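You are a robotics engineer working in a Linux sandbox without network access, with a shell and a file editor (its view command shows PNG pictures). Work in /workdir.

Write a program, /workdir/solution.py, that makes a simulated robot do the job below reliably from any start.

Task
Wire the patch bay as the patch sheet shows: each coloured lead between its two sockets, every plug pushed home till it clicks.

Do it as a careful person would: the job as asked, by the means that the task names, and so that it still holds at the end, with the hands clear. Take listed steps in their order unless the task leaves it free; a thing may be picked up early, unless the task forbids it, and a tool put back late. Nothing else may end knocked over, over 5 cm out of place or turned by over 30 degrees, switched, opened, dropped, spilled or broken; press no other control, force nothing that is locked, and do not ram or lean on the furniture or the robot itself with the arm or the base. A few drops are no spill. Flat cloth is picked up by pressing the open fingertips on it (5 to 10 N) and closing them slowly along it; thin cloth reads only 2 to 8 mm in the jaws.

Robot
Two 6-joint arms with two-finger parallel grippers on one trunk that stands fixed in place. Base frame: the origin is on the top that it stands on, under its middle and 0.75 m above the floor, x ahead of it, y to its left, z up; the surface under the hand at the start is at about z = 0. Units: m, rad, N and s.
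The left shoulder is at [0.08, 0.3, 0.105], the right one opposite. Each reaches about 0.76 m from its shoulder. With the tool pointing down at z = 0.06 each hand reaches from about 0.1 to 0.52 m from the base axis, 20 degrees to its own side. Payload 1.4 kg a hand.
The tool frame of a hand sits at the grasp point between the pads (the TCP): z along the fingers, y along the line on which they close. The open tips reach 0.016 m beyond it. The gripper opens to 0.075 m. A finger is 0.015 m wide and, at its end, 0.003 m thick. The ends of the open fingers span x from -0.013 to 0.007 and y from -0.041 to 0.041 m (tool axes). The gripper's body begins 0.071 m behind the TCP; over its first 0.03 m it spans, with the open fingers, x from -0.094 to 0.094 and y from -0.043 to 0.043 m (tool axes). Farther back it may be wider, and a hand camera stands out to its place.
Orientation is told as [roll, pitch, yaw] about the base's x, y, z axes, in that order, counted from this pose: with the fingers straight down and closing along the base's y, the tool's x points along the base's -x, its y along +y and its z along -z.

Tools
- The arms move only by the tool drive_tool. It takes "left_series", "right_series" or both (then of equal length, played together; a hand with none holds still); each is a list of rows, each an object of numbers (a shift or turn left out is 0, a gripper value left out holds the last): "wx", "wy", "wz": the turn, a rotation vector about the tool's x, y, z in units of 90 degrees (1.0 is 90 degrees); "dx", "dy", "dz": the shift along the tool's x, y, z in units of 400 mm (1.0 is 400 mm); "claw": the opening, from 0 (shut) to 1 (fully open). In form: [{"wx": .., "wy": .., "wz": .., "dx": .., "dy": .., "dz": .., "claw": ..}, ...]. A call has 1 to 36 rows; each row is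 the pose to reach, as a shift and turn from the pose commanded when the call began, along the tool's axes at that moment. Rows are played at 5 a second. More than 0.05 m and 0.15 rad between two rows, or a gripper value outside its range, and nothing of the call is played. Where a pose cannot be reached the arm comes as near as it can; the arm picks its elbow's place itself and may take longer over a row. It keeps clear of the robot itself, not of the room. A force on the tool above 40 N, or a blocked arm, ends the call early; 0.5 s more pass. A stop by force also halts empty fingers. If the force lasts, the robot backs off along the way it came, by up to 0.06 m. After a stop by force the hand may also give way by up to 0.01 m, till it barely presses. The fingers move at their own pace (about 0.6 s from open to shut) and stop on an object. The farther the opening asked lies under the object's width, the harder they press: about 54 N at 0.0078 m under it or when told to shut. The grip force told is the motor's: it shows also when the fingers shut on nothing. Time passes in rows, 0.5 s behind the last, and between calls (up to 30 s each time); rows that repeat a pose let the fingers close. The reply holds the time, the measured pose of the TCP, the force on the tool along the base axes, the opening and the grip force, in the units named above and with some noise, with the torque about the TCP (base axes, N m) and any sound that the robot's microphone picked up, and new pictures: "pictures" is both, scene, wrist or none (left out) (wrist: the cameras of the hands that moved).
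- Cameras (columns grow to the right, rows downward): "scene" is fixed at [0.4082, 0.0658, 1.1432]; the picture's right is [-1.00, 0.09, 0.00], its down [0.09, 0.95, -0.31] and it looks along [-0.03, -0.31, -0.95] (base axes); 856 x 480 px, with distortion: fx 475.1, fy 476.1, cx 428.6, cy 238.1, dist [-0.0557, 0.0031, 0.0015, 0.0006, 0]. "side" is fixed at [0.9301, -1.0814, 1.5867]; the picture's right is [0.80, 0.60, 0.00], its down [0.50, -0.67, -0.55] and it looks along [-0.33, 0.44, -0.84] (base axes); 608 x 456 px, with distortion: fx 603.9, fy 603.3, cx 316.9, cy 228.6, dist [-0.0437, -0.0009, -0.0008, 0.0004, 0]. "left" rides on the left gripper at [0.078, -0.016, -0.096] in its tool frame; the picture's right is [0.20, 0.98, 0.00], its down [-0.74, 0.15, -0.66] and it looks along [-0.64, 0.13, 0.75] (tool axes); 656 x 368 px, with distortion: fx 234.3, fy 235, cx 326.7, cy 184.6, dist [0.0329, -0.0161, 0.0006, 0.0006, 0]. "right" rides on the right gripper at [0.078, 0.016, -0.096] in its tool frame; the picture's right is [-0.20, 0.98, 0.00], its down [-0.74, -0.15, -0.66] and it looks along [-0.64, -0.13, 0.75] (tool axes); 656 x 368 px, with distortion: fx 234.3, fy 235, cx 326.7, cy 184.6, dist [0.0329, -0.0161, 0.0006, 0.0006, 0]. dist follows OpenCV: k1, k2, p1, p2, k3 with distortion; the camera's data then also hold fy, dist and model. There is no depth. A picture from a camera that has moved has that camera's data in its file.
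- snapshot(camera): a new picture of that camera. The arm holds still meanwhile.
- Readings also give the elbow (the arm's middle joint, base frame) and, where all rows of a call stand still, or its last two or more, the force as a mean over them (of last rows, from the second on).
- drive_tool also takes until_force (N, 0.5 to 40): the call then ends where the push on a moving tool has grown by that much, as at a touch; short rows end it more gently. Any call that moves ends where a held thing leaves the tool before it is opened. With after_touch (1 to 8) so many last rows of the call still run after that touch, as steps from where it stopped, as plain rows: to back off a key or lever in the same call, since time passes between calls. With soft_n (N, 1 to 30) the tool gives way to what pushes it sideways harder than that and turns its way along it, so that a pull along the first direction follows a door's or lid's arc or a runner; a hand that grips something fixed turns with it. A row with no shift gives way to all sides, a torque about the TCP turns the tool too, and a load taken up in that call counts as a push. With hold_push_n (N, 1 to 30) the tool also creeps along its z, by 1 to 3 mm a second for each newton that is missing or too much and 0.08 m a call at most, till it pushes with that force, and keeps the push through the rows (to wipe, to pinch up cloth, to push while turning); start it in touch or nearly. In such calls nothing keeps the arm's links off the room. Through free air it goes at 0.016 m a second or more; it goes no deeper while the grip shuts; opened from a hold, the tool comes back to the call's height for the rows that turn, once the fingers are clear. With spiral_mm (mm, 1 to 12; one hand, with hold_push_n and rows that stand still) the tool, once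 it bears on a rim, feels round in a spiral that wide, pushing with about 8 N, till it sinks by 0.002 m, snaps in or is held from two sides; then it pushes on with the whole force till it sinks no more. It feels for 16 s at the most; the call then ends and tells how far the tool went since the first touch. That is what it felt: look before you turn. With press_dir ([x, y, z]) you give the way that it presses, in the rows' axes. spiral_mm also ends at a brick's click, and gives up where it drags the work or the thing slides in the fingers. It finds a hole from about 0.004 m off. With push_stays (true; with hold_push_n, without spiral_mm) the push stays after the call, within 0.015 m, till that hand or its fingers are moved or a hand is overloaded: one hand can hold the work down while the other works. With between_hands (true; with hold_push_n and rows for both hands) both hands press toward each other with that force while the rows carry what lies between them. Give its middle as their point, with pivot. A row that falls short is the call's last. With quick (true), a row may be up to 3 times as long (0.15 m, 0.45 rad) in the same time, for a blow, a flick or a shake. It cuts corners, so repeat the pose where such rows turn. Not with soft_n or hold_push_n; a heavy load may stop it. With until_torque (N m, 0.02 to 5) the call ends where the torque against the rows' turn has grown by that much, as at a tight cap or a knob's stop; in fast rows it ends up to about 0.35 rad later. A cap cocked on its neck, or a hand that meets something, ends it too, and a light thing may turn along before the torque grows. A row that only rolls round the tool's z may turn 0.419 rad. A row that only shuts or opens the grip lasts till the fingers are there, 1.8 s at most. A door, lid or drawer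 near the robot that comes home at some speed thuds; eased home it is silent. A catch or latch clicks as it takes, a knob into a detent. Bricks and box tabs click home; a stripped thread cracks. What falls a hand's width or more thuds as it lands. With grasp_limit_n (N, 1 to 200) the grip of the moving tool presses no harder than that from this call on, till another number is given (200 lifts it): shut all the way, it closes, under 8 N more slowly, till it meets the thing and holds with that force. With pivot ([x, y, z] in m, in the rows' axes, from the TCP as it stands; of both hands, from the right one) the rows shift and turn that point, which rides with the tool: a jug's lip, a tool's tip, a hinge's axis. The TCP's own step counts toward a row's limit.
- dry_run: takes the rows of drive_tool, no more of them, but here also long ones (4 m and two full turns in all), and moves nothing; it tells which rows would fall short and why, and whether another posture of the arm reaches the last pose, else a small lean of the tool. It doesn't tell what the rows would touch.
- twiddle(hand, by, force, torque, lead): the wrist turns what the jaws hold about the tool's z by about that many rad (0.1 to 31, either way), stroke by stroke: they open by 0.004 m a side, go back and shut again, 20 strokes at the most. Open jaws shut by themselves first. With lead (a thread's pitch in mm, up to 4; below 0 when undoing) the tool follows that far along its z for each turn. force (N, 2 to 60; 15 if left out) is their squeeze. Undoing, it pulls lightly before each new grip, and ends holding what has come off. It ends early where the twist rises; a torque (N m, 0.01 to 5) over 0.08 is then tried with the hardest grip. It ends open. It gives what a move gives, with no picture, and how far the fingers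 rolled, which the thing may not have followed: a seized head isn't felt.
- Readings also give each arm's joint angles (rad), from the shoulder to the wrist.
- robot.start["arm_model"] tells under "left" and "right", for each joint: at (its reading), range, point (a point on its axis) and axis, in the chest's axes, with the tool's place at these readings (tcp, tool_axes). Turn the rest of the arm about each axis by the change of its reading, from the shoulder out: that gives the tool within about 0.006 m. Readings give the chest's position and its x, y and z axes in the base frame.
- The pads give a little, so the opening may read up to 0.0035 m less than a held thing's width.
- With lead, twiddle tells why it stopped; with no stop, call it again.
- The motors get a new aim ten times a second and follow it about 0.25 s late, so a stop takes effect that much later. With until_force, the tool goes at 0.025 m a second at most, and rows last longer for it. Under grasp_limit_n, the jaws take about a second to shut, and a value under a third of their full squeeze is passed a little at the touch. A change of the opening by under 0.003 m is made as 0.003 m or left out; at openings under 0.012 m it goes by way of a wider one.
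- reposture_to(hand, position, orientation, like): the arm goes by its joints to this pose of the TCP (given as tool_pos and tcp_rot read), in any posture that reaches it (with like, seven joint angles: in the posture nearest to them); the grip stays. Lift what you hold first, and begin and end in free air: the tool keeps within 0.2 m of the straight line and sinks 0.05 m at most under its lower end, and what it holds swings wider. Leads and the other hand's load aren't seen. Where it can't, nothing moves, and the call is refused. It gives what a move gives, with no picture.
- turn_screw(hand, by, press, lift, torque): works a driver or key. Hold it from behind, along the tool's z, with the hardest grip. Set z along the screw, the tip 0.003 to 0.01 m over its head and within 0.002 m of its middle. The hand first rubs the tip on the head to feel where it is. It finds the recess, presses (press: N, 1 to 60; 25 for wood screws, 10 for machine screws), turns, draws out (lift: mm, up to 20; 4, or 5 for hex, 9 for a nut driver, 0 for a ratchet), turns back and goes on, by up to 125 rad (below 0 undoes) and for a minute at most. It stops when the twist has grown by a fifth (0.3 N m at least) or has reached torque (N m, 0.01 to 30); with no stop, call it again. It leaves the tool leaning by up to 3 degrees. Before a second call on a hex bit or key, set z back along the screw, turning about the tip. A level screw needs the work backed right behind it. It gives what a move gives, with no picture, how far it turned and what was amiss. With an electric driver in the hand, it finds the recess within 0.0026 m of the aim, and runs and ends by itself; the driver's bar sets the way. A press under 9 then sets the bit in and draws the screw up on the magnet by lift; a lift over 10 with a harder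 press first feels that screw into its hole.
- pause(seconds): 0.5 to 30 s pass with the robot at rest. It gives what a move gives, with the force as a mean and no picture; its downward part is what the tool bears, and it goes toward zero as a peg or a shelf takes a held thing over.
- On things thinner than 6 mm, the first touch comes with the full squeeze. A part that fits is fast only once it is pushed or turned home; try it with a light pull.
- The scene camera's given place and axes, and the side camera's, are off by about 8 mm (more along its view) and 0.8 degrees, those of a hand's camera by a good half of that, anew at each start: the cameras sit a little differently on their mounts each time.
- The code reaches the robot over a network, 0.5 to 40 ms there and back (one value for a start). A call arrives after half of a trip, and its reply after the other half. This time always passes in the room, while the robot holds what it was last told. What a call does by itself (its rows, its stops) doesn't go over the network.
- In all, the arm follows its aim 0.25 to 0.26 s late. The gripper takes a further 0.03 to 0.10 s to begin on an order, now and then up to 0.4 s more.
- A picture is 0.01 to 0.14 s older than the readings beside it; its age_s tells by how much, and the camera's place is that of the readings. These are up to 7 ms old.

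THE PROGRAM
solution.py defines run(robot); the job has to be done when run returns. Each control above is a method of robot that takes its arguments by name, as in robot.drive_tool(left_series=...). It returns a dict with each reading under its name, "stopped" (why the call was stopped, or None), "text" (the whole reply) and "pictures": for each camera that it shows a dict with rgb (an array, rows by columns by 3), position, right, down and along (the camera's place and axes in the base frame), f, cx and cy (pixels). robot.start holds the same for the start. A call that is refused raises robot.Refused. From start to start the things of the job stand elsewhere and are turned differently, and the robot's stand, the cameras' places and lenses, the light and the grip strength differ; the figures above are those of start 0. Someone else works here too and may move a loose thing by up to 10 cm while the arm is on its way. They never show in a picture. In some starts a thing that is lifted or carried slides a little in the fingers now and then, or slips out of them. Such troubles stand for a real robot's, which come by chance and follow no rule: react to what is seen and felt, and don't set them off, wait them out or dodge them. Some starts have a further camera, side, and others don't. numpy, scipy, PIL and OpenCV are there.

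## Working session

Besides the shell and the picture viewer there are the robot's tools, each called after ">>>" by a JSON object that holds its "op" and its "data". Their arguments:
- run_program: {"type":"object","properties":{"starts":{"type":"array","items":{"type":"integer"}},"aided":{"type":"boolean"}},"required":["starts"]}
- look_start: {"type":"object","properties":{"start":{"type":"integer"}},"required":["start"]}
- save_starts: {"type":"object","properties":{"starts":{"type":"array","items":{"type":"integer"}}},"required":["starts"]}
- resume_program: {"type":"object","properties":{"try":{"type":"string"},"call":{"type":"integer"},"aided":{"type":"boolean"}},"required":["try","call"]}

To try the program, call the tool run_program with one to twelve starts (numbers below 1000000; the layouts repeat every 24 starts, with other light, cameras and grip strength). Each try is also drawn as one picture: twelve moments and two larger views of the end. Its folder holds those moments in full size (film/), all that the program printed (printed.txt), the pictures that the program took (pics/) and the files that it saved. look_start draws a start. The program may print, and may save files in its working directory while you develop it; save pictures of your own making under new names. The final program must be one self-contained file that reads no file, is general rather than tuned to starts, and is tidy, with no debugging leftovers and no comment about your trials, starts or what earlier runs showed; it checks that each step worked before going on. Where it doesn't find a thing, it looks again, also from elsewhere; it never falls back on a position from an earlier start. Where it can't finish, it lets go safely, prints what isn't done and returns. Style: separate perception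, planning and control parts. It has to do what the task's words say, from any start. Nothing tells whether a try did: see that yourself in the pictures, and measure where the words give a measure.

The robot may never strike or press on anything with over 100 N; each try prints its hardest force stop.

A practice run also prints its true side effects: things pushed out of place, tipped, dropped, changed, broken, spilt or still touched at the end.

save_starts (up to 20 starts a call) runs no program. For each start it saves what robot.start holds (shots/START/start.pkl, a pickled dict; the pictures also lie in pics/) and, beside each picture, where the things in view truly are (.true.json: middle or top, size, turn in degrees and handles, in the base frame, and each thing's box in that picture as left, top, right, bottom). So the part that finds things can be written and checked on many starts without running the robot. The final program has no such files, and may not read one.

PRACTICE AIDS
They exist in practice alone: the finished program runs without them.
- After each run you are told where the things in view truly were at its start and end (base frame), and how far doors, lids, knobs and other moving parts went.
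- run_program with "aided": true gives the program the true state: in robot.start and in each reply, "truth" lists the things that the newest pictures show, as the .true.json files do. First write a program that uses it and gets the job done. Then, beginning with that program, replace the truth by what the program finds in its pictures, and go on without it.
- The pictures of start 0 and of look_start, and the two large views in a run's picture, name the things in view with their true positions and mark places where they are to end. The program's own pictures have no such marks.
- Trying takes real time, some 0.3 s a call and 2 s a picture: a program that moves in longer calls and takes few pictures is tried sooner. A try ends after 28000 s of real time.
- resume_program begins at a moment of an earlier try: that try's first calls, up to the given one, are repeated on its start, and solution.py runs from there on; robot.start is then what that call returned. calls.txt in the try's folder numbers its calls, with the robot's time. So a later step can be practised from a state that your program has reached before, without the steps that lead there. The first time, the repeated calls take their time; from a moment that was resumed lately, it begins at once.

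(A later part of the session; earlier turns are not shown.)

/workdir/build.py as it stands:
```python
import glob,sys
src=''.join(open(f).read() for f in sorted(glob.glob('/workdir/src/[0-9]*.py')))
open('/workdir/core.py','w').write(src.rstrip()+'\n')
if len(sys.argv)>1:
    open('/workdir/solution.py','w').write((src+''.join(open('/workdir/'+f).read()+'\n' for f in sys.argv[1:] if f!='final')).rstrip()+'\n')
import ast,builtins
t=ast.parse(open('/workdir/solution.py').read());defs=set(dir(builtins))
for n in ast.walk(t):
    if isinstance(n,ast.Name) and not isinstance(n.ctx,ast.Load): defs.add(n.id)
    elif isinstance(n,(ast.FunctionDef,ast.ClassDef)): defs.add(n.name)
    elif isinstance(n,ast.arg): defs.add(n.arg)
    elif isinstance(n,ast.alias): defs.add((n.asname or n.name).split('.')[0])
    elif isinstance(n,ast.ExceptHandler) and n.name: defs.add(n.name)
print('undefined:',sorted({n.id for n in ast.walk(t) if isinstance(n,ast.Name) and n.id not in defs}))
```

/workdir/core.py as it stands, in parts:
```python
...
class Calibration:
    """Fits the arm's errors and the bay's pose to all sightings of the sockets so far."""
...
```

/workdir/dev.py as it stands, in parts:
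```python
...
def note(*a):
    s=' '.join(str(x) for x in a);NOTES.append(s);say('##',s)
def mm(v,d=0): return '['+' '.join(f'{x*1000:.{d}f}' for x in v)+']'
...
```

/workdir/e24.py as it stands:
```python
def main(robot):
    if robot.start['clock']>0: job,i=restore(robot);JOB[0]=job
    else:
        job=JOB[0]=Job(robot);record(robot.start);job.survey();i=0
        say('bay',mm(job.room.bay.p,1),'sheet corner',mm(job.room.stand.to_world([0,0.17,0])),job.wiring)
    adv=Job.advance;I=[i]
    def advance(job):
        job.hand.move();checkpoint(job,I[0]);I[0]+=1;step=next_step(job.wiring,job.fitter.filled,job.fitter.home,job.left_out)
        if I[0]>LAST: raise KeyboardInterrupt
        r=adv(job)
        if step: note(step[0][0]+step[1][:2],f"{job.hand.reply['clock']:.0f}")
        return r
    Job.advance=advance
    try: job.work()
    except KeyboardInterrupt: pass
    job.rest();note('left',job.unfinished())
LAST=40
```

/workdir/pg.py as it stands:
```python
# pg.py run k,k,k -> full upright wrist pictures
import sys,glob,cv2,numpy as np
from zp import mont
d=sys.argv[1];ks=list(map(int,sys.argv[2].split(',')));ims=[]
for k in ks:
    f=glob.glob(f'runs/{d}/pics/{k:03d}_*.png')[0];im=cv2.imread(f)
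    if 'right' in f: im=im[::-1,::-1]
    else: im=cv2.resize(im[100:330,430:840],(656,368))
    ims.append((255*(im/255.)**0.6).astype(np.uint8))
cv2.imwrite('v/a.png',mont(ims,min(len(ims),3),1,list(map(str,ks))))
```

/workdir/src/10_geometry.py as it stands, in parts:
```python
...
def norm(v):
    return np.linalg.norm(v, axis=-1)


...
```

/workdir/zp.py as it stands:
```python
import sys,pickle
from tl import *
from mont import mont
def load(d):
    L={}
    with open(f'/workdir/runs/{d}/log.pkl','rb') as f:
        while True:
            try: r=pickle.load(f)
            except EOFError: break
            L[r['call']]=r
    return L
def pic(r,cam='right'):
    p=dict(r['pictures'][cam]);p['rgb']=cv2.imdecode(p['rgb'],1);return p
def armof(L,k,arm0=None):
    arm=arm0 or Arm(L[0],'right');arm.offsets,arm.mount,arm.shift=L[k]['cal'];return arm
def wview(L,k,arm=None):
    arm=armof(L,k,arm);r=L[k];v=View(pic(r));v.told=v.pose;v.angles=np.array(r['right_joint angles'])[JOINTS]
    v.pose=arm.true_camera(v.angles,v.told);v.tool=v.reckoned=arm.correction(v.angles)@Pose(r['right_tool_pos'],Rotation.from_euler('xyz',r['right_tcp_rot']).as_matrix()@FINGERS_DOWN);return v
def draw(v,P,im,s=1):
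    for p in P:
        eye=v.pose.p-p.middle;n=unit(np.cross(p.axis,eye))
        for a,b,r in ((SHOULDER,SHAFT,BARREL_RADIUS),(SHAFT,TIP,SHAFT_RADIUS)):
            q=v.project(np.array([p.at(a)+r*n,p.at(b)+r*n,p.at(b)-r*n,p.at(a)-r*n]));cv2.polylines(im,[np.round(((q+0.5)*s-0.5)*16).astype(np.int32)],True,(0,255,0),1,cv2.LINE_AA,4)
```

>>> {"op": "run_program", "data": {"starts": [7212,7213,7214,7215,7216,7217,7218,7219,7220,7221,7222,7223]}}

```text
start 7212: the program ran to its end; ended at 1092 s after 580 calls; force stops 0; side effects: none; picture: runs/062_start7212/film.png
truly, at the start (base frame, m): purple patch lead middle [0.389, -0.561, 0.004]; purple jack plug middle [0.31, -0.624, 0.007], turned 115.0 degrees; purple jack plug middle [0.289, -0.581, 0.007], turned 115.0 degrees; yellow patch lead middle [0.324, -0.503, 0.004]; yellow jack plug middle [0.222, -0.513, 0.007], turned 82.0 degrees; yellow jack plug middle [0.229, -0.465, 0.007], turned 82.0 degrees; white patch lead middle [0.278, -0.114, 0.005]; white jack plug middle [0.179, -0.09, 0.007], turned 64.0 degrees; white jack plug middle [0.2, -0.047, 0.007], turned 63.0 degrees; blue patch lead middle [0.387, 0.049, 0.004]; blue jack plug middle [0.291, 0.015, 0.007], turned 95.0 degrees; blue jack plug middle [0.286, 0.062, 0.007], turned 96.0 degrees; orange patch lead middle [0.322, 0.191, 0.004]; orange jack plug middle [0.248, 0.12, 0.007], turned 121.0 degrees; orange jack plug middle [0.224, 0.161, 0.007], turned 121.0 degrees; burnt valve middle [0.2, 0.48, 0.044], turned 90.0 degrees
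truly, at the end (base frame, m): purple patch lead middle [0.302, -0.21, 0.151]; purple jack plug middle [0.271, -0.226, 0.054], turned 45.0 degrees; purple jack plug middle [0.309, -0.183, 0.054], turned 50.0 degrees; yellow patch lead middle [0.3, -0.385, 0.15]; yellow jack plug middle [0.271, -0.397, 0.054], turned 23.0 degrees; yellow jack plug middle [0.309, -0.354, 0.054], turned 23.0 degrees; white patch lead middle [0.29, -0.224, 0.147]; white jack plug middle [0.271, -0.183, 0.054], turned 19.0 degrees; white jack plug middle [0.309, -0.225, 0.054], turned 54.0 degrees; blue patch lead middle [0.301, -0.353, 0.147]; blue jack plug middle [0.271, -0.312, 0.054], turned 36.0 degrees; blue jack plug middle [0.309, -0.397, 0.054], turned 23.0 degrees; orange patch lead middle [0.295, -0.264, 0.151]; orange jack plug middle [0.271, -0.269, 0.054], turned 68.0 degrees; orange jack plug middle [0.309, -0.268, 0.054], turned 51.0 degrees; burnt valve middle [0.2, 0.48, 0.044], turned 90.0 degrees
Setback: the white lead would not stand on the bay
Done: every plug is home in its socket.

start 7213: the program ran to its end; ended at 647 s after 412 calls; force stops 0; side effects: none; picture: runs/062_start7213/film.png
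truly, at the start (base frame, m): purple patch lead middle [0.441, -0.583, 0.003]; purple jack plug middle [0.349, -0.626, 0.007], turned 102.0 degrees; purple jack plug middle [0.339, -0.58, 0.007], turned 102.0 degrees; yellow patch lead middle [0.441, -0.509, 0.004]; yellow jack plug middle [0.342, -0.532, 0.007], turned 90.0 degrees; yellow jack plug middle [0.342, -0.484, 0.007], turned 90.0 degrees; white patch lead middle [0.336, -0.089, 0.004]; white jack plug middle [0.234, -0.087, 0.007], turned 75.0 degrees; white jack plug middle [0.246, -0.041, 0.007], turned 75.0 degrees; blue patch lead middle [0.458, -0.006, 0.002]; blue jack plug middle [0.357, -0.009, 0.007], turned 78.0 degrees; blue jack plug middle [0.367, 0.038, 0.007], turned 78.0 degrees; orange patch lead middle [0.419, 0.208, 0.004]; orange jack plug middle [0.345, 0.138, 0.007], turned 120.0 degrees; orange jack plug middle [0.321, 0.18, 0.007], turned 120.0 degrees; patch sheet middle [0.08, -0.577, 0.107], turned 99.0 degrees
truly, at the end (base frame, m): purple patch lead middle [0.301, -0.212, 0.151]; purple jack plug middle [0.271, -0.226, 0.054], turned 49.0 degrees; purple jack plug middle [0.309, -0.183, 0.054], turned 56.0 degrees; yellow patch lead middle [0.302, -0.371, 0.144]; yellow jack plug middle [0.271, -0.398, 0.054], turned 37.0 degrees; yellow jack plug middle [0.309, -0.355, 0.054], turned -8.0 degrees; white patch lead middle [0.3, -0.203, 0.15]; white jack plug middle [0.271, -0.183, 0.054], turned 22.0 degrees; white jack plug middle [0.309, -0.225, 0.054], turned 49.0 degrees; blue patch lead middle [0.294, -0.362, 0.141]; blue jack plug middle [0.271, -0.311, 0.054], turned 38.0 degrees; blue jack plug middle [0.309, -0.397, 0.054], turned 29.0 degrees; orange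 patch lead middle [0.296, -0.264, 0.151]; orange jack plug middle [0.271, -0.269, 0.054], turned 65.0 degrees; orange jack plug middle [0.309, -0.268, 0.054], turned 47.0 degrees; burnt valve middle [0.2, 0.48, 0.044], turned 90.0 degrees
Done: every plug is home in its socket.

start 7214: the program ran to its end; ended at 714 s after 436 calls; force stops 0; side effects: none; picture: runs/062_start7214/film.png
truly, at the start (base frame, m): purple patch lead middle [0.381, -0.605, 0.004]; purple jack plug middle [0.281, -0.621, 0.007], turned 86.0 degrees; purple jack plug middle [0.284, -0.573, 0.007], turned 86.0 degrees; yellow patch lead middle [0.344, -0.487, 0.004]; yellow jack plug middle [0.247, -0.517, 0.007], turned 94.0 degrees; yellow jack plug middle [0.244, -0.469, 0.007], turned 94.0 degrees; white patch lead middle [0.252, -0.039, 0.004]; white jack plug middle [0.177, -0.108, 0.007], turned 118.0 degrees; white jack plug middle [0.153, -0.066, 0.007], turned 120.0 degrees; blue patch lead middle [0.473, 0.001, 0.0]; blue jack plug middle [0.372, 0.015, 0.007], turned 68.0 degrees; blue jack plug middle [0.39, 0.06, 0.007], turned 69.0 degrees; orange patch lead middle [0.365, 0.013, 0.004]; orange jack plug middle [0.269, -0.026, 0.007], turned 99.0 degrees; orange jack plug middle [0.264, 0.026, 0.007], turned 97.0 degrees; patch sheet middle [0.027, -0.557, 0.107], turned 118.0 degrees
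truly, at the end (base frame, m): purple patch lead middle [0.301, -0.211, 0.151]; purple jack plug middle [0.271, -0.226, 0.054], turned 46.0 degrees; purple jack plug middle [0.309, -0.183, 0.054], turned 53.0 degrees; yellow patch lead middle [0.299, -0.383, 0.151]; yellow jack plug middle [0.271, -0.397, 0.054], turned 32.0 degrees; yellow jack plug middle [0.309, -0.355, 0.054], turned 34.0 degrees; white patch lead middle [0.3, -0.202, 0.15]; white jack plug middle [0.271, -0.183, 0.054], turned 17.0 degrees; white jack plug middle [0.309, -0.225, 0.054], turned 49.0 degrees; blue patch lead middle [0.298, -0.354, 0.149]; blue jack plug middle [0.271, -0.311, 0.054], turned 19.0 degrees; blue jack plug middle [0.309, -0.397, 0.054], turned 5.0 degrees; orange patch lead middle [0.296, -0.305, 0.124]; orange jack plug middle [0.271, -0.268, 0.054], turned 64.0 degrees; orange jack plug middle [0.309, -0.268, 0.054], turned 39.0 degrees; thumb nut middle [0.248, 0.604, 0.134], turned 90.0 degrees
Done: every plug is home in its socket.

start 7215: the program ran to its end; ended at 706 s after 431 calls; force stops 0; side effects: none; picture: runs/062_start7215/film.png
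truly, at the start (base frame, m): purple patch lead middle [0.344, -0.578, 0.004]; purple jack plug middle [0.253, -0.623, 0.007], turned 103.0 degrees; purple jack plug middle [0.242, -0.577, 0.007], turned 103.0 degrees; yellow patch lead middle [0.402, -0.459, 0.004]; yellow jack plug middle [0.321, -0.52, 0.007], turned 114.0 degrees; yellow jack plug middle [0.302, -0.476, 0.007], turned 114.0 degrees; white patch lead middle [0.256, -0.131, 0.005]; white jack plug middle [0.152, -0.132, 0.007], turned 67.0 degrees; white jack plug middle [0.171, -0.088, 0.007], turned 67.0 degrees; blue patch lead middle [0.403, 0.038, 0.004]; blue jack plug middle [0.312, -0.007, 0.007], turned 102.0 degrees; blue jack plug middle [0.301, 0.04, 0.007], turned 102.0 degrees; orange patch lead middle [0.279, 0.079, 0.004]; orange jack plug middle [0.176, 0.084, 0.007], turned 70.0 degrees; orange jack plug middle [0.193, 0.129, 0.007], turned 70.0 degrees; burnt valve middle [0.2, 0.48, 0.044], turned 90.0 degrees
truly, at the end (base frame, m): purple patch lead middle [0.307, -0.214, 0.148]; purple jack plug middle [0.271, -0.226, 0.054], turned 50.0 degrees; purple jack plug middle [0.309, -0.183, 0.054], turned 58.0 degrees; yellow patch lead middle [0.3, -0.384, 0.151]; yellow jack plug middle [0.271, -0.398, 0.054], turned 38.0 degrees; yellow jack plug middle [0.309, -0.355, 0.054], turned 33.0 degrees; white patch lead middle [0.317, -0.203, 0.142]; white jack plug middle [0.271, -0.183, 0.054], turned 21.0 degrees; white jack plug middle [0.309, -0.225, 0.054], turned 42.0 degrees; blue patch lead middle [0.301, -0.353, 0.145]; blue jack plug middle [0.271, -0.311, 0.054], turned 42.0 degrees; blue jack plug middle [0.309, -0.397, 0.054], turned 32.0 degrees; orange patch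 lead middle [0.303, -0.26, 0.15]; orange jack plug middle [0.271, -0.269, 0.054], turned 60.0 degrees; orange jack plug middle [0.309, -0.268, 0.054], turned 38.0 degrees; burnt valve middle [0.2, 0.48, 0.044], turned 90.0 degrees
Done: every plug is home in its socket.

start 7216: the program ran to its end; ended at 693 s after 425 calls; force stops 0; side effects: none; picture: runs/062_start7216/film.png
truly, at the start (base frame, m): purple patch lead middle [0.373, -0.605, 0.004]; purple jack plug middle [0.273, -0.625, 0.007], turned 88.0 degrees; purple jack plug middle [0.275, -0.577, 0.007], turned 88.0 degrees; yellow patch lead middle [0.379, -0.496, 0.004]; yellow jack plug middle [0.283, -0.529, 0.007], turned 96.0 degrees; yellow jack plug middle [0.278, -0.481, 0.007], turned 96.0 degrees; white patch lead middle [0.246, -0.063, 0.004]; white jack plug middle [0.16, -0.118, 0.007], turned 109.0 degrees; white jack plug middle [0.145, -0.073, 0.007], turned 109.0 degrees; blue patch lead middle [0.343, 0.044, 0.006]; blue jack plug middle [0.246, 0.015, 0.007], turned 93.0 degrees; blue jack plug middle [0.243, 0.064, 0.007], turned 90.0 degrees; orange patch lead middle [0.278, 0.096, 0.004]; orange jack plug middle [0.179, 0.123, 0.007], turned 62.0 degrees; orange jack plug middle [0.203, 0.165, 0.007], turned 61.0 degrees; burnt valve middle [0.2, 0.48, 0.044], turned 90.0 degrees
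truly, at the end (base frame, m): purple patch lead middle [0.301, -0.211, 0.151]; purple jack plug middle [0.271, -0.226, 0.054], turned 44.0 degrees; purple jack plug middle [0.309, -0.183, 0.054], turned 48.0 degrees; yellow patch lead middle [0.298, -0.382, 0.152]; yellow jack plug middle [0.271, -0.398, 0.054], turned 40.0 degrees; yellow jack plug middle [0.309, -0.355, 0.054], turned 35.0 degrees; white patch lead middle [0.3, -0.202, 0.15]; white jack plug middle [0.271, -0.183, 0.054], turned 25.0 degrees; white jack plug middle [0.309, -0.225, 0.054], turned 53.0 degrees; blue patch lead middle [0.303, -0.349, 0.145]; blue jack plug middle [0.271, -0.312, 0.054], turned 51.0 degrees; blue jack plug middle [0.309, -0.397, 0.054], turned 30.0 degrees; orange patch lead middle [0.297, -0.264, 0.152]; orange jack plug middle [0.271, -0.269, 0.054], turned 68.0 degrees; orange jack plug middle [0.309, -0.268, 0.054], turned 52.0 degrees; burnt valve middle [0.2, 0.48, 0.044], turned 90.0 degrees
Done: every plug is home in its socket.

start 7217: the program ran to its end; ended at 702 s after 429 calls; force stops 0; side effects: none; picture: runs/062_start7217/film.png
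truly, at the start (base frame, m): purple patch lead middle [0.407, -0.618, 0.004]; purple jack plug middle [0.307, -0.633, 0.007], turned 85.0 degrees; purple jack plug middle [0.311, -0.585, 0.007], turned 85.0 degrees; yellow patch lead middle [0.441, -0.481, 0.003]; yellow jack plug middle [0.354, -0.533, 0.007], turned 107.0 degrees; yellow jack plug middle [0.34, -0.487, 0.007], turned 107.0 degrees; white patch lead middle [0.307, -0.069, 0.004]; white jack plug middle [0.211, -0.105, 0.007], turned 98.0 degrees; white jack plug middle [0.205, -0.058, 0.007], turned 98.0 degrees; blue patch lead middle [0.292, 0.015, 0.004]; blue jack plug middle [0.196, -0.019, 0.007], turned 95.0 degrees; blue jack plug middle [0.192, 0.029, 0.007], turned 95.0 degrees; orange patch lead middle [0.285, 0.137, 0.004]; orange jack plug middle [0.186, 0.113, 0.007], turned 90.0 degrees; orange jack plug middle [0.185, 0.161, 0.007], turned 90.0 degrees; patch sheet middle [0.094, -0.56, 0.107], turned 86.0 degrees
truly, at the end (base frame, m): purple patch lead middle [0.299, -0.209, 0.151]; purple jack plug middle [0.271, -0.226, 0.054], turned 43.0 degrees; purple jack plug middle [0.309, -0.183, 0.054], turned 52.0 degrees; yellow patch lead middle [0.298, -0.382, 0.151]; yellow jack plug middle [0.271, -0.398, 0.054], turned 36.0 degrees; yellow jack plug middle [0.309, -0.355, 0.054], turned 32.0 degrees; white patch lead middle [0.301, -0.202, 0.15]; white jack plug middle [0.271, -0.183, 0.054], turned 23.0 degrees; white jack plug middle [0.309, -0.225, 0.054], turned 47.0 degrees; blue patch lead middle [0.298, -0.358, 0.146]; blue jack plug middle [0.271, -0.312, 0.054], turned 36.0 degrees; blue jack plug middle [0.309, -0.397, 0.054], turned 31.0 degrees; orange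 patch lead middle [0.297, -0.264, 0.151]; orange jack plug middle [0.271, -0.269, 0.054], turned 65.0 degrees; orange jack plug middle [0.309, -0.268, 0.054], turned 38.0 degrees; burnt valve middle [0.2, 0.48, 0.044], turned 90.0 degrees
Done: every plug is home in its socket.

start 7218: the program ran to its end; ended at 695 s after 435 calls; force stops 0; side effects: none; picture: runs/062_start7218/film.png
truly, at the start (base frame, m): purple patch lead middle [0.451, -0.66, 0.002]; purple jack plug middle [0.358, -0.619, 0.007], turned 53.0 degrees; purple jack plug middle [0.386, -0.581, 0.007], turned 53.0 degrees; yellow patch lead middle [0.394, -0.541, 0.004]; yellow jack plug middle [0.291, -0.542, 0.007], turned 74.0 degrees; yellow jack plug middle [0.304, -0.496, 0.007], turned 74.0 degrees; white patch lead middle [0.248, -0.048, 0.004]; white jack plug middle [0.167, -0.099, 0.007], turned 119.0 degrees; white jack plug middle [0.144, -0.057, 0.007], turned 119.0 degrees; blue patch lead middle [0.36, 0.058, 0.004]; blue jack plug middle [0.285, -0.011, 0.007], turned 118.0 degrees; blue jack plug middle [0.262, 0.031, 0.007], turned 118.0 degrees; orange patch lead middle [0.424, 0.169, 0.004]; orange jack plug middle [0.326, 0.141, 0.007], turned 92.0 degrees; orange jack plug middle [0.324, 0.189, 0.007], turned 92.0 degrees; burnt valve middle [0.2, 0.48, 0.044], turned 90.0 degrees
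truly, at the end (base frame, m): purple patch lead middle [0.304, -0.214, 0.149]; purple jack plug middle [0.271, -0.226, 0.054], turned 42.0 degrees; purple jack plug middle [0.309, -0.183, 0.054], turned 20.0 degrees; yellow patch lead middle [0.305, -0.378, 0.145]; yellow jack plug middle [0.271, -0.398, 0.054], turned 33.0 degrees; yellow jack plug middle [0.309, -0.354, 0.054], turned 22.0 degrees; white patch lead middle [0.278, -0.232, 0.122]; white jack plug middle [0.271, -0.183, 0.054], turned 26.0 degrees; white jack plug middle [0.309, -0.225, 0.054], turned 54.0 degrees; blue patch lead middle [0.296, -0.36, 0.146]; blue jack plug middle [0.271, -0.312, 0.054], turned 46.0 degrees; blue jack plug middle [0.309, -0.397, 0.054], turned 33.0 degrees; orange patch lead middle [0.297, -0.266, 0.152]; orange jack plug middle [0.271, -0.269, 0.054], turned 65.0 degrees; orange jack plug middle [0.309, -0.268, 0.054], turned 45.0 degrees; burnt valve middle [0.2, 0.48, 0.044], turned 90.0 degrees
Done: every plug is home in its socket.

start 7219: the program ran to its end; ended at 796 s after 476 calls; force stops 0; side effects: none; picture: runs/062_start7219/film.png
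truly, at the start (base frame, m): purple patch lead middle [0.33, -0.591, 0.004]; purple jack plug middle [0.233, -0.615, 0.007], turned 93.0 degrees; purple jack plug middle [0.23, -0.567, 0.007], turned 93.0 degrees; yellow patch lead middle [0.413, -0.507, 0.004]; yellow jack plug middle [0.323, -0.554, 0.007], turned 104.0 degrees; yellow jack plug middle [0.311, -0.507, 0.007], turned 104.0 degrees; white patch lead middle [0.266, -0.058, 0.006]; white jack plug middle [0.198, -0.138, 0.007], turned 128.0 degrees; white jack plug middle [0.174, -0.099, 0.007], turned 128.0 degrees; blue patch lead middle [0.241, -0.01, 0.006]; blue jack plug middle [0.142, -0.014, 0.007], turned 79.0 degrees; blue jack plug middle [0.143, 0.021, 0.007], turned 84.0 degrees; orange patch lead middle [0.434, 0.179, 0.004]; orange jack plug middle [0.335, 0.153, 0.007], turned 91.0 degrees; orange jack plug middle [0.334, 0.201, 0.007], turned 91.0 degrees; burnt valve middle [0.2, 0.48, 0.044], turned 90.0 degrees
truly, at the end (base frame, m): purple patch lead middle [0.296, -0.212, 0.152]; purple jack plug middle [0.271, -0.226, 0.054], turned 47.0 degrees; purple jack plug middle [0.309, -0.183, 0.054], turned 53.0 degrees; yellow patch lead middle [0.305, -0.386, 0.149]; yellow jack plug middle [0.271, -0.398, 0.054], turned 35.0 degrees; yellow jack plug middle [0.309, -0.354, 0.054], turned 34.0 degrees; white patch lead middle [0.301, -0.204, 0.15]; white jack plug middle [0.271, -0.183, 0.054], turned 16.0 degrees; white jack plug middle [0.309, -0.225, 0.054], turned 39.0 degrees; blue patch lead middle [0.294, -0.381, 0.136]; blue jack plug middle [0.271, -0.312, 0.054], turned 34.0 degrees; blue jack plug middle [0.309, -0.397, 0.054], turned -52.0 degrees; orange patch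 lead middle [0.298, -0.268, 0.152]; orange jack plug middle [0.271, -0.269, 0.054], turned 60.0 degrees; orange jack plug middle [0.309, -0.268, 0.055], turned 21.0 degrees; burnt valve middle [0.2, 0.48, 0.044], turned 90.0 degrees
Done: every plug is home in its socket.

start 7220: the program ran to its end; ended at 1521 s after 993 calls; force stops 0; side effects: none; picture: runs/062_start7220/film.png
truly, at the start (base frame, m): purple patch lead middle [0.329, -0.637, 0.004]; purple jack plug middle [0.227, -0.626, 0.007], turned 70.0 degrees; purple jack plug middle [0.244, -0.581, 0.007], turned 70.0 degrees; yellow patch lead middle [0.404, -0.515, 0.004]; yellow jack plug middle [0.302, -0.523, 0.007], turned 81.0 degrees; yellow jack plug middle [0.31, -0.475, 0.007], turned 81.0 degrees; white patch lead middle [0.25, -0.058, 0.004]; white jack plug middle [0.161, -0.108, 0.007], turned 106.0 degrees; white jack plug middle [0.148, -0.062, 0.007], turned 106.0 degrees; blue patch lead middle [0.377, -0.021, 0.004]; blue jack plug middle [0.278, 0.004, 0.007], turned 62.0 degrees; blue jack plug middle [0.301, 0.046, 0.007], turned 62.0 degrees; orange patch lead middle [0.262, 0.164, 0.004]; orange jack plug middle [0.165, 0.133, 0.007], turned 94.0 degrees; orange jack plug middle [0.162, 0.181, 0.007], turned 94.0 degrees; burnt valve middle [0.2, 0.48, 0.044], turned 90.0 degrees
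truly, at the end (base frame, m): purple patch lead middle [0.329, -0.637, 0.004]; purple jack plug middle [0.227, -0.626, 0.007], turned 70.0 degrees; purple jack plug middle [0.244, -0.581, 0.007], turned 70.0 degrees; yellow patch lead middle [0.404, -0.515, 0.004]; yellow jack plug middle [0.302, -0.523, 0.007], turned 81.0 degrees; yellow jack plug middle [0.31, -0.475, 0.007], turned 81.0 degrees; white patch lead middle [0.25, -0.058, 0.004]; white jack plug middle [0.161, -0.108, 0.007], turned 106.0 degrees; white jack plug middle [0.148, -0.062, 0.007], turned 106.0 degrees; blue patch lead middle [0.377, -0.021, 0.004]; blue jack plug middle [0.278, 0.004, 0.007], turned 62.0 degrees; blue jack plug middle [0.301, 0.046, 0.007], turned 62.0 degrees; orange patch lead middle [0.262, 0.164, 0.004]; orange jack plug middle [0.165, 0.133, 0.007], turned 94.0 degrees; orange jack plug middle [0.162, 0.181, 0.007], turned 94.0 degrees; burnt valve middle [0.2, 0.48, 0.044], turned 90.0 degrees
Setback: the blue lead lies out of reach
Setback: the blue lead lies out of reach
Setback: the blue lead lies out of reach
Setback: the blue lead lies out of reach
Setback: the blue lead lies out of reach
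Setback: the yellow lead could not be picked up
Setback: the yellow lead could not be picked up
Setback: the yellow lead could not be picked up
Setback: the yellow lead could not be picked up
Setback: the yellow lead could not be picked up
Setback: the orange lead was not found on the table
Setback: the orange lead was not found on the table
Setback: the orange lead was not found on the table
Setback: the orange lead was not found on the table
Setback: the orange lead was not found on the table
Setback: the white lead was not found on the table
Setback: the white lead was not found on the table
Setback: the white lead was not found on the table
Setback: the white lead was not found on the table
Setback: the white lead was not found on the table
Setback: the purple lead could not be picked up
Setback: the purple lead was not found on the table
Setback: the purple lead was not found on the table
Setback: the purple lead was not found on the table
Setback: the purple lead was not found on the table
Not done: the leads that aren't home are yellow, orange, purple, blue, white.

start 7221: the program ran to its end; ended at 658 s after 406 calls; force stops 0; side effects: none; picture: runs/062_start7221/film.png
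truly, at the start (base frame, m): purple patch lead middle [0.387, -0.593, 0.004]; purple jack plug middle [0.29, -0.624, 0.007], turned 94.0 degrees; purple jack plug middle [0.287, -0.576, 0.007], turned 95.0 degrees; yellow patch lead middle [0.317, -0.522, 0.004]; yellow jack plug middle [0.216, -0.508, 0.007], turned 69.0 degrees; yellow jack plug middle [0.233, -0.463, 0.007], turned 69.0 degrees; white patch lead middle [0.276, -0.091, 0.004]; white jack plug middle [0.174, -0.099, 0.007], turned 81.0 degrees; white jack plug middle [0.181, -0.052, 0.007], turned 81.0 degrees; blue patch lead middle [0.39, 0.046, 0.004]; blue jack plug middle [0.29, 0.024, 0.007], turned 89.0 degrees; blue jack plug middle [0.291, 0.072, 0.007], turned 89.0 degrees; orange patch lead middle [0.339, 0.129, 0.004]; orange jack plug middle [0.24, 0.153, 0.007], turned 63.0 degrees; orange jack plug middle [0.262, 0.196, 0.007], turned 63.0 degrees; burnt valve middle [0.2, 0.48, 0.044], turned 90.0 degrees
truly, at the end (base frame, m): purple patch lead middle [0.301, -0.21, 0.151]; purple jack plug middle [0.271, -0.226, 0.054], turned 47.0 degrees; purple jack plug middle [0.309, -0.183, 0.054], turned 52.0 degrees; yellow patch lead middle [0.298, -0.383, 0.151]; yellow jack plug middle [0.271, -0.398, 0.054], turned 39.0 degrees; yellow jack plug middle [0.309, -0.355, 0.054], turned 32.0 degrees; white patch lead middle [0.301, -0.202, 0.15]; white jack plug middle [0.271, -0.183, 0.054], turned 17.0 degrees; white jack plug middle [0.309, -0.225, 0.054], turned 51.0 degrees; blue patch lead middle [0.298, -0.359, 0.145]; blue jack plug middle [0.271, -0.312, 0.054], turned 45.0 degrees; blue jack plug middle [0.309, -0.397, 0.054], turned 29.0 degrees; orange patch lead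 middle [0.297, -0.267, 0.151]; orange jack plug middle [0.271, -0.269, 0.054], turned 65.0 degrees; orange jack plug middle [0.309, -0.268, 0.054], turned 50.0 degrees; burnt valve middle [0.2, 0.48, 0.044], turned 90.0 degrees
Done: every plug is home in its socket.

start 7222: the program ran to its end; ended at 767 s after 439 calls; force stops 0; side effects: none; picture: runs/062_start7222/film.png
truly, at the start (base frame, m): purple patch lead middle [0.398, -0.573, 0.004]; purple jack plug middle [0.312, -0.628, 0.007], turned 109.0 degrees; purple jack plug middle [0.296, -0.583, 0.007], turned 109.0 degrees; yellow patch lead middle [0.451, -0.466, 0.003]; yellow jack plug middle [0.369, -0.526, 0.007], turned 113.0 degrees; yellow jack plug middle [0.351, -0.482, 0.007], turned 113.0 degrees; white patch lead middle [0.266, -0.122, 0.004]; white jack plug middle [0.176, -0.172, 0.007], turned 101.0 degrees; white jack plug middle [0.166, -0.125, 0.007], turned 101.0 degrees; blue patch lead middle [0.258, 0.056, 0.004]; blue jack plug middle [0.181, 0.003, 0.007], turned 123.0 degrees; blue jack plug middle [0.155, 0.044, 0.007], turned 123.0 degrees; orange patch lead middle [0.387, 0.116, 0.004]; orange jack plug middle [0.289, 0.088, 0.007], turned 93.0 degrees; orange jack plug middle [0.287, 0.136, 0.007], turned 93.0 degrees; burnt valve middle [0.2, 0.48, 0.044], turned 90.0 degrees
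truly, at the end (base frame, m): purple patch lead middle [0.299, -0.208, 0.151]; purple jack plug middle [0.271, -0.226, 0.054], turned 44.0 degrees; purple jack plug middle [0.309, -0.183, 0.054], turned 52.0 degrees; yellow patch lead middle [0.3, -0.385, 0.15]; yellow jack plug middle [0.271, -0.398, 0.054], turned 39.0 degrees; yellow jack plug middle [0.309, -0.354, 0.054], turned 30.0 degrees; white patch lead middle [0.286, -0.222, 0.139]; white jack plug middle [0.271, -0.183, 0.054], turned 25.0 degrees; white jack plug middle [0.309, -0.225, 0.054], turned 52.0 degrees; blue patch lead middle [0.3, -0.349, 0.145]; blue jack plug middle [0.271, -0.311, 0.054], turned 41.0 degrees; blue jack plug middle [0.309, -0.397, 0.054], turned 0.0 degrees; orange patch lead middle [0.296, -0.264, 0.151]; orange jack plug middle [0.271, -0.269, 0.054], turned 66.0 degrees; orange jack plug middle [0.309, -0.268, 0.054], turned 51.0 degrees; burnt valve middle [0.2, 0.48, 0.044], turned 90.0 degrees
Done: every plug is home in its socket.

start 7223: the program ran to its end; ended at 719 s after 433 calls; force stops 0; side effects: none; picture: runs/062_start7223/film.png
truly, at the start (base frame, m): purple patch lead middle [0.399, -0.621, 0.008]; purple jack plug middle [0.311, -0.651, 0.009], turned -61.0 degrees; purple jack plug middle [0.301, -0.621, 0.007], turned -100.0 degrees; yellow patch lead middle [0.357, -0.523, 0.004]; yellow jack plug middle [0.256, -0.532, 0.007], turned 83.0 degrees; yellow jack plug middle [0.262, -0.486, 0.007], turned 82.0 degrees; white patch lead middle [0.261, -0.093, 0.004]; white jack plug middle [0.165, -0.128, 0.007], turned 97.0 degrees; white jack plug middle [0.159, -0.081, 0.007], turned 97.0 degrees; blue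 patch lead middle [0.278, -0.011, 0.004]; blue jack plug middle [0.176, -0.022, 0.007], turned 82.0 degrees; blue jack plug middle [0.183, 0.025, 0.007], turned 82.0 degrees; orange patch lead middle [0.426, 0.225, 0.004]; orange jack plug middle [0.352, 0.155, 0.007], turned 120.0 degrees; orange jack plug middle [0.328, 0.197, 0.007], turned 120.0 degrees; burnt valve middle [0.2, 0.48, 0.044], turned 90.0 degrees
truly, at the end (base frame, m): purple patch lead middle [0.296, -0.203, 0.152]; purple jack plug middle [0.309, -0.182, 0.054], turned -141.0 degrees; purple jack plug middle [0.271, -0.226, 0.054], turned -144.0 degrees; yellow patch lead middle [0.3, -0.382, 0.151]; yellow jack plug middle [0.271, -0.397, 0.054], turned 42.0 degrees; yellow jack plug middle [0.309, -0.354, 0.054], turned 41.0 degrees; white patch lead middle [0.297, -0.209, 0.151]; white jack plug middle [0.271, -0.183, 0.054], turned 14.0 degrees; white jack plug middle [0.309, -0.225, 0.054], turned 42.0 degrees; blue patch lead middle [0.298, -0.359, 0.146]; blue jack plug middle [0.271, -0.312, 0.054], turned 32.0 degrees; blue jack plug middle [0.309, -0.397, 0.054], turned 23.0 degrees; orange patch lead middle [0.297, -0.267, 0.152]; orange jack plug middle [0.271, -0.269, 0.054], turned 55.0 degrees; orange jack plug middle [0.309, -0.268, 0.054], turned 42.0 degrees; burnt valve middle [0.2, 0.48, 0.044], turned 90.0 degrees
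Done: every plug is home in its socket.
```

```bash
cd /workdir; cp solution.py final_062.py; ls runs/062_start7220/pics | grep png | head -30 | tr '\n' ' '; head -24 runs/062_start7220/calls.txt | tr '\n' ';'; sed -n 25,90p src/75_scout.py; cat src/50_arm.py
```

```text
000_left.png 000_right.png 000_scene.png 000_side.png 003_scene.png 004_right.png 005_right.png 006_right.png 008_right.png 009_right.png 010_right.png 012_right.png 013_right.png 016_scene.png 017_scene.png 019_right.png 021_right.png 024_right.png 026_right.png 030_scene.png 032_right.png 034_right.png 037_right.png 039_right.png 043_scene.png 045_right.png 047_right.png 050_right.png 052_right.png 056_scene.png 1 1.4 s drive_tool;2 2.3 s drive_tool;3 2.3 s snapshot;4 4.2 s drive_tool;5 6.3 s drive_tool;6 8.5 s drive_tool;7 10.9 s drive_tool;8 12.9 s drive_tool;9 16.4 s drive_tool;10 20.6 s drive_tool;11 23.2 s drive_tool;12 25.4 s drive_tool;13 25.4 s snapshot;14 26.8 s snapshot;15 28.7 s drive_tool;16 29.4 s drive_tool;17 30.9 s drive_tool;18 31.6 s drive_tool;19 33.3 s drive_tool;20 34.0 s drive_tool;21 35.7 s drive_tool;22 36.4 s drive_tool;23 38.0 s drive_tool;24 38.9 s drive_tool;    if gaps.min() < np.clip(min(gaps[0], gaps[-1]) - 0.002, 0.0, 0.015) or start.gap_to(goal)[1] > 1.2:
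        stations = np.linspace(overhead(room, start), overhead(room, goal), 5)
        stations[1:-1, 0] = np.maximum(stations[1:-1, 0], room.bay.p[0] - 0.02)
        way = list(tool_at(PAD, stations[:, :3], stations[:, 3], stations[:, 4]))
    return hand.move(*way, goal, **options)


class Scout:
    """Finds the bay, the sheet and the leads, and calibrates the arm on the way."""

    # Places of the tool (from the bay's middle, on the table), headings, tilts and rolls.
    BAY_LOOKS = ((0.02, 0.0, 0.14, 0, 5, 0), (0.02, -0.07, 0.11, 40, 5, 0), (-0.01, -0.05, 0.09, 0, 20, 15),
                 (-0.01, 0.05, 0.09, 0, 20, -15), (0.02, 0.07, 0.11, -40, 5, 0), (0.03, 0.0, 0.11, 60, 10, 0),
                 (0.03, 0.0, 0.11, -60, 10, 0), (0.0, 0.0, 0.11, 0, 10, 0))
    # Places of the tool from the foot of the sheet, headings and tilts.
    SHEET_LOOKS = ((0.16, 0.1, 0.18, -100, 30), (0.16, 0.2, 0.18, -80, 20), (0.18, 0.07, 0.17, -100, 35), (0.18, 0.15, 0.16, -95, 25))
    # Places on the table, from the bay's middle, where a lead is looked for when the scene camera doesn't show it.
    TABLE_LOOKS = ((-0.08, 0.2), (-0.08, 0.36), (0.05, 0.42), (0.05, 0.22), (0.04, -0.22), (0.07, -0.36), (-0.06, -0.22), (-0.1, 0.0))

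    def __init__(self, robot, hand):
        self.robot, self.hand = robot, hand
        self.scene_fix = Pose(np.zeros(3))
        self.overviews = []

    def scene(self):
        view = View(self.robot.snapshot(camera="scene")["pictures"]["scene"])
        view.pose = self.scene_fix @ view.pose
        return view

    def find_bay(self):
        """The bay's pose in the scene camera's picture. A poor match counts once it recurs with the hand elsewhere."""
        hand, shoulder = self.hand, self.hand.arm.points[0]
        guess, places = Pose([0.3, shoulder[1], BAY_HEIGHT]), []
        for aside in (None, 0.3, -0.25):
            if aside is not None:
                hand.move(Pose([0.33, shoulder[1] + aside, 0.2], attitude(0, 15)))
            self.overviews.append(self.scene())
            bay, score = find_plate(self.overviews[-1], guess, 0.25, range(-30, 31, 3))
            if score > 0.5 or any(norm(bay.p - place) < 0.01 for place in places):
                return bay
            places.append(bay.p)
        raise Trouble("the patch bay was not found")

    def calibrate(self, seen):
        """Look at the sockets from several sides. Gives the bay's true pose."""
        hand, calibration = self.hand, Calibration(self.hand.arm, seen)
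        for x, y, z, heading, tilt, roll in self.BAY_LOOKS:
            if len(calibration.sightings) == 5:
                break
            view = hand.look(Pose(calibration.bay.p * [1, 1, 0] + [x, y, z], attitude(heading, tilt, roll)), claw=1)
            sighting = survey_sockets(view, calibration.bay)
            if sighting:
                calibration.add(view, *sighting)
                calibration.fit()
        if len(calibration.sightings) < 3:
            raise Trouble("the sockets could not be made out")
        self.scene_fix = calibration.bay @ seen.inverse()
        for view in self.overviews:
            view.pose = self.scene_fix @ view.pose
        return calibration.bay

    def read_sheet(self, bay):
        """The pose of the sheet's stand, and the two sockets of each colour."""
        hand, place = self.hand, bay.p * [1, 1, 0]
        hand.move(Pose(place + [0.01, 0.3, 0.16], attitude(45, 20)))
        readings, stand = [], None
# =============================================================================
# Arm model: kinematics, and what the joint readings are off by
# =============================================================================

JOINTS = [0, 1, 3, 4, 5, 6]


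class Arm:
    """Kinematics of one arm, with joint offsets, sag and the hand camera's mounting error."""

    LINK_MASSES = (1.0, 1.0, 0.5, 0.9)
    SAG_PER_NM = np.radians([0.0, 0.14, 0.11, 0.4, 0.5, 0.0])
    SLACK = np.radians([0.0, -0.85, 0.15, 0.0, 0.0, 0.0])
    GIVE_PER_NM = 1 / np.array([80.0, 80.0, 80.0, 9.3, 9.5, 10.0])

    def __init__(self, start, side):
        model = start["arm_model"][side]
        chest = Pose(start["chest position"], np.transpose(start["chest axes"]))
        self.rest = np.array(model["at"])[JOINTS]
        self.low, self.high = np.array(model["range"])[JOINTS].T
        self.points = chest.to_world(np.array(model["point"])[JOINTS])
        self.axes = unit(np.array(model["axis"])[JOINTS]) @ chest.R.T
        u, _, vt = np.linalg.svd(np.transpose(model["tool_axes"]))
        self.tool = chest @ Pose(model["tcp"], u @ vt)
        self.ahead, _ = self.inverse(Pose(self.points[0] * [1, 1, 0] + [0.27, 0.0, 0.12], FINGERS_DOWN))
        self.adjust(np.zeros(15))

    def adjust(self, errors):
        """Take the joints' offsets, the camera's mounting error, and the error of the tool's place right ahead."""
        self.offsets, self.mount = self.SLACK + errors[:6], errors[6:12]
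        bent = self.ahead + self.offsets + self.sag(self.ahead)
        self.shift = errors[12:15] + self.forward(self.ahead).p - self.forward(bent).p

    def chain(self, q):
        """Tool pose, joint points and joint axes at the angles q (which may be stacked)."""
        link = Pose(np.zeros(q.shape[:-1] + (3,)), np.broadcast_to(np.eye(3), q.shape[:-1] + (3, 3)))
        turns = turn(self.axes * (q - self.rest)[..., None])
        points, axes = [], []
        for i, point in enumerate(self.points):
            points.append(link.p + link.R @ point)
            axes.append(link.R @ self.axes[i])
            link = link @ Pose(point - turns[..., i, :, :] @ point, turns[..., i, :, :])
        return link @ self.tool, np.stack(points, -2), np.stack(axes, -2)

    def forward(self, q):
        return self.chain(q)[0]

    def inverse(self, goal, margin=0.0):
        """Joint angles nearest to the goal pose(s) within the joints' ranges, and by how much they miss."""
        away = goal.p - self.points[0]
        q = np.zeros(goal.p.shape[:-1] + (6,)) + [0.0, 0.5, 1.3, 1.1, np.pi / 2, 0.0]
        q[..., 0] = np.arctan2(away[..., 1], away[..., 0]) * self.axes[0, 2]
        low, high = self.low + margin, self.high - margin
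        for _ in range(25):
            tool, points, axes = self.chain(q)
            miss = np.concatenate([goal.p - tool.p, 0.1 * rotvec_of(goal.R @ np.swapaxes(tool.R, -1, -2))], -1)
            effect = np.concatenate([np.cross(axes, tool.p[..., None, :] - points), 0.1 * axes], -1)
            pull = (effect @ miss[..., None])[..., 0]
            effect = effect * ~(((q <= low) & (pull < 0)) | ((q >= high) & (pull > 0)))[..., None]
            step = np.linalg.solve(effect @ np.swapaxes(effect, -1, -2) + 1e-4 * np.eye(6), effect @ miss[..., None])[..., 0]
            q = np.clip(q + step / np.maximum(1, 2.5 * np.abs(step).max(axis=-1, keepdims=True)), low, high)
            if np.abs(step).max() < 1e-4:
                break
        return q, norm(miss)

    def sag(self, q):
        """How far the weight of the links bends each joint."""
        tool, points, axes = self.chain(q)
        joint = np.moveaxis(points, -2, 0)
        centres = ((joint[1] + joint[2]) / 2, (joint[2] + joint[3]) / 2, joint[4], joint[5] + 0.03 * tool.R[..., 2])
        torque = 0.0
        for centre, mass, carriers in zip(centres, self.LINK_MASSES, (2, 3, 4, 6)):
            moment = np.cross(centre[..., None, :] - points, -9.8 * mass * UP)
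            torque = torque + np.sum(axes * moment, axis=-1) * (np.arange(6) < carriers)
        return torque * self.SAG_PER_NM

    def correction(self, q):
        """The motion that takes the hand from where it is read to where it truly is."""
        return self.forward(q + self.offsets + self.sag(q)).shifted(self.shift) @ self.forward(q).inverse()

    def true_camera(self, q, told):
        return self.correction(q) @ told @ Pose(self.mount[:3], turn(self.mount[3:]))

    def reading_for(self, goal):
        """The pose(s) to command for the true goal, or for the nearest that the joints allow."""
        q, _ = self.inverse(goal.shifted(-self.shift))
        q = q - self.offsets - self.sag(q)
        cramped = ((q < self.low + 0.02) | (q > self.high - 0.02)).any(axis=-1)
        if cramped.any():
            q = np.where(cramped[..., None], self.inverse(self.forward(q), 0.02)[0], q)
        return self.forward(q)

    def braced(self, goal, point, force):
        """What to aim at so that the soft joints hold the goal while a point of the tool exerts the force."""
        q, _ = self.inverse(goal)
        tool, points, axes = self.chain(q)
        torque = np.sum(axes * np.cross(tool.to_world(point) - points, force), axis=-1)
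        return self.forward(q + torque * self.GIVE_PER_NM)

    def posture(self, goal, margin):
        """The joints' places at the true goal(s), and whether these can be had with that much room to the joints' limits."""
        bent, miss = self.inverse(goal.shifted(-self.shift), -0.1)
        q = bent - self.offsets - self.sag(bent)
        return self.chain(bent)[1], (miss < 5e-4) & ((q > self.low + margin) & (q < self.high - margin)).all(axis=-1)


class Calibration:
    """Fits the arm's errors and the bay's pose to all sightings of the sockets so far."""

    SPREAD = np.concatenate([np.radians([0.6, 0.4, 0.4, 2.4, 2.0, 2.2]), [0.003, 0.003, 0.007], [0.008] * 3,
                             [0.002] * 3, [0.03, 0.03, 0.05]])

    def __init__(self, arm, bay):
        self.arm, self.first_guess, self.bay = arm, bay, bay
        self.values = np.zeros(len(self.SPREAD))
        self.sightings = []

    def add(self, view, numbers, pixels):
        self.lens = view
        self.sightings.append((view.angles, view.told, numbers, pixels))

    def fit(self):
        """Gives the typical error, in pixels, of each sighting."""
        angles, told, numbers, pixels = zip(*self.sightings)
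        angles, told = np.array(angles), Pose.stack(told)
        which = np.repeat(np.arange(len(numbers)), [len(part) for part in numbers])
        sockets, pixels = SOCKETS[np.concatenate(numbers)], np.concatenate(pixels)

        def errors(values):
            x = values * self.SPREAD
            self.arm.adjust(x[:15])
            self.bay = self.first_guess.nudged(np.array([x[15], x[16], 0, 0, 0, x[17]]))
            seen = self.arm.true_camera(angles, told).inverse()[which].to_world(self.bay.to_world(sockets)[:, None])
            return self.lens.project(seen[:, 0], Pose(np.zeros(3))) - pixels
        self.values = least_squares(lambda x: np.append(errors(x) / 1.2, x), self.values,
                                    loss="soft_l1", f_scale=2.0, max_nfev=12).x
        left = norm(errors(self.values))
        return np.array([np.median(left[which == i]) for i in range(len(numbers))])
```

View /workdir/runs/062_start7220/film.png

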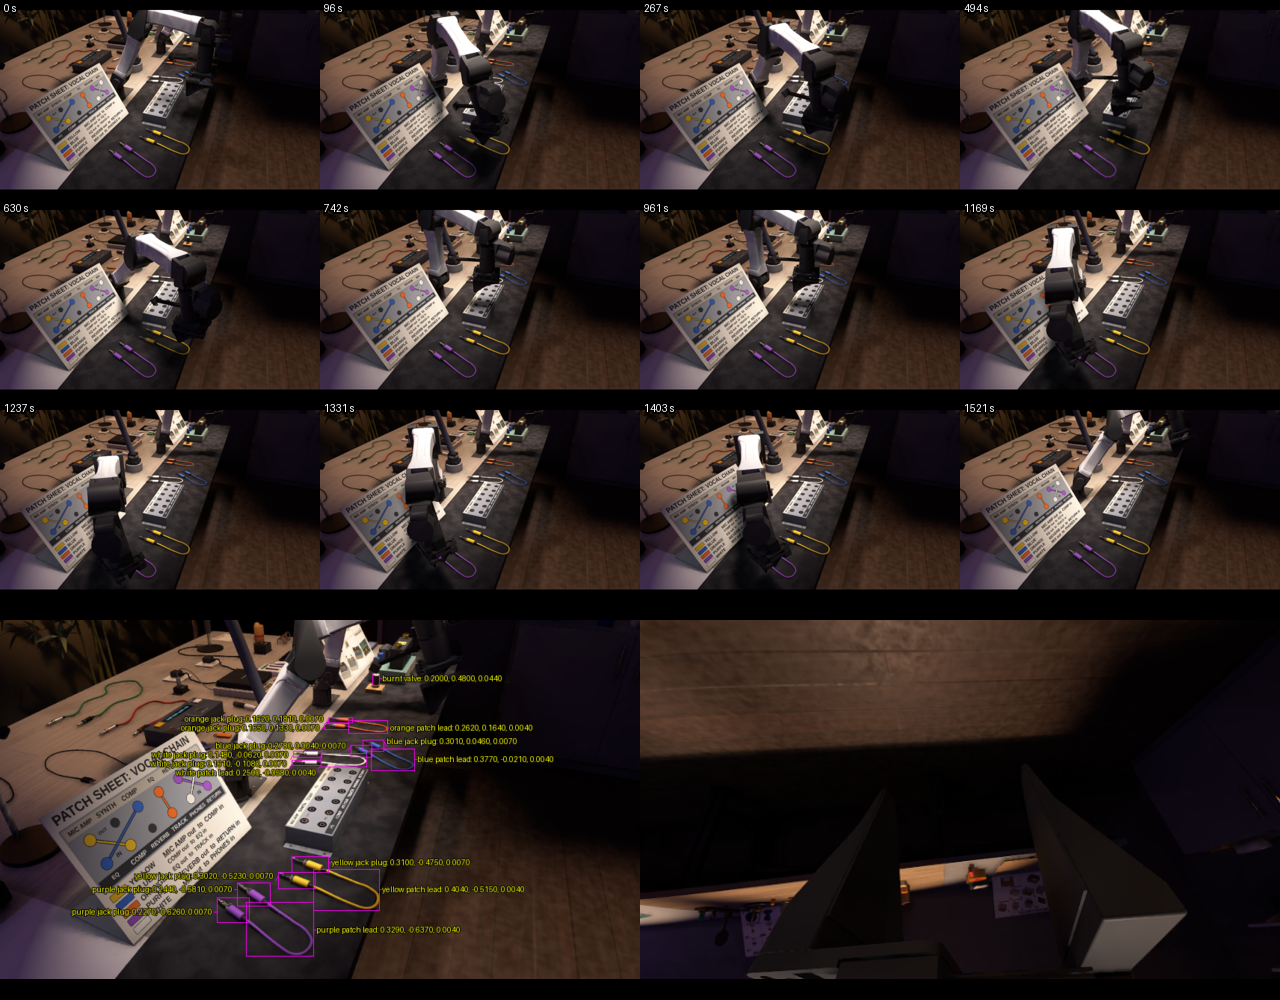

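```bash
cd /workdir; cat > e31.py <<'EOF'
LAST=0
_fit=Calibration.fit
def fit(s):
    r=_fit(s);note('fit',CALL[0],len(s.sightings[-1][2]),r.round(1).tolist(),mm(s.bay.p[:2]),round(float(norm(s.values)),1));return r
Calibration.fit=fit
EOF
python3 build.py dev.py e24.py e31.py; python3 pg.py 062_start7220 4,5,6,8,9,10,12,13
```

```text
undefined: []
```

>>> {"op": "run_program", "data": {"starts": [7220]}}

```text
start 7220: the program ran to its end; ended at 30 s after 15 calls; force stops 0; side effects: none; picture: runs/063_start7220/film.png
truly, at the start (base frame, m): purple patch lead middle [0.329, -0.637, 0.004]; purple jack plug middle [0.227, -0.626, 0.007], turned 70.0 degrees; purple jack plug middle [0.244, -0.581, 0.007], turned 70.0 degrees; yellow patch lead middle [0.404, -0.515, 0.004]; yellow jack plug middle [0.302, -0.523, 0.007], turned 81.0 degrees; yellow jack plug middle [0.31, -0.475, 0.007], turned 81.0 degrees; white patch lead middle [0.25, -0.058, 0.004]; white jack plug middle [0.161, -0.108, 0.007], turned 106.0 degrees; white jack plug middle [0.148, -0.062, 0.007], turned 106.0 degrees; blue patch lead middle [0.377, -0.021, 0.004]; blue jack plug middle [0.278, 0.004, 0.007], turned 62.0 degrees; blue jack plug middle [0.301, 0.046, 0.007], turned 62.0 degrees; orange patch lead middle [0.262, 0.164, 0.004]; orange jack plug middle [0.165, 0.133, 0.007], turned 94.0 degrees; orange jack plug middle [0.162, 0.181, 0.007], turned 94.0 degrees; burnt valve middle [0.2, 0.48, 0.044], turned 90.0 degrees
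truly, at the end (base frame, m): purple patch lead middle [0.329, -0.637, 0.004]; purple jack plug middle [0.227, -0.626, 0.007], turned 70.0 degrees; purple jack plug middle [0.244, -0.581, 0.007], turned 70.0 degrees; yellow patch lead middle [0.404, -0.515, 0.004]; yellow jack plug middle [0.302, -0.523, 0.007], turned 81.0 degrees; yellow jack plug middle [0.31, -0.475, 0.007], turned 81.0 degrees; white patch lead middle [0.25, -0.058, 0.004]; white jack plug middle [0.161, -0.108, 0.007], turned 106.0 degrees; white jack plug middle [0.148, -0.062, 0.007], turned 106.0 degrees; blue patch lead middle [0.377, -0.021, 0.004]; blue jack plug middle [0.278, 0.004, 0.007], turned 62.0 degrees; blue jack plug middle [0.301, 0.046, 0.007], turned 62.0 degrees; orange patch lead middle [0.262, 0.164, 0.004]; orange jack plug middle [0.165, 0.133, 0.007], turned 94.0 degrees; orange jack plug middle [0.162, 0.181, 0.007], turned 94.0 degrees; burnt valve middle [0.2, 0.48, 0.044], turned 90.0 degrees
fit 4 6 [0.2] [292 -336] 1.7 ; fit 5 9 [0.2, 0.1] [291 -334] 2.0 ; fit 6 11 [8.4, 6.2, 6.6] [363 -355] 17.0 ; left ['yellow', 'orange', 'purple', 'blue', 'white']
cpu 3
```

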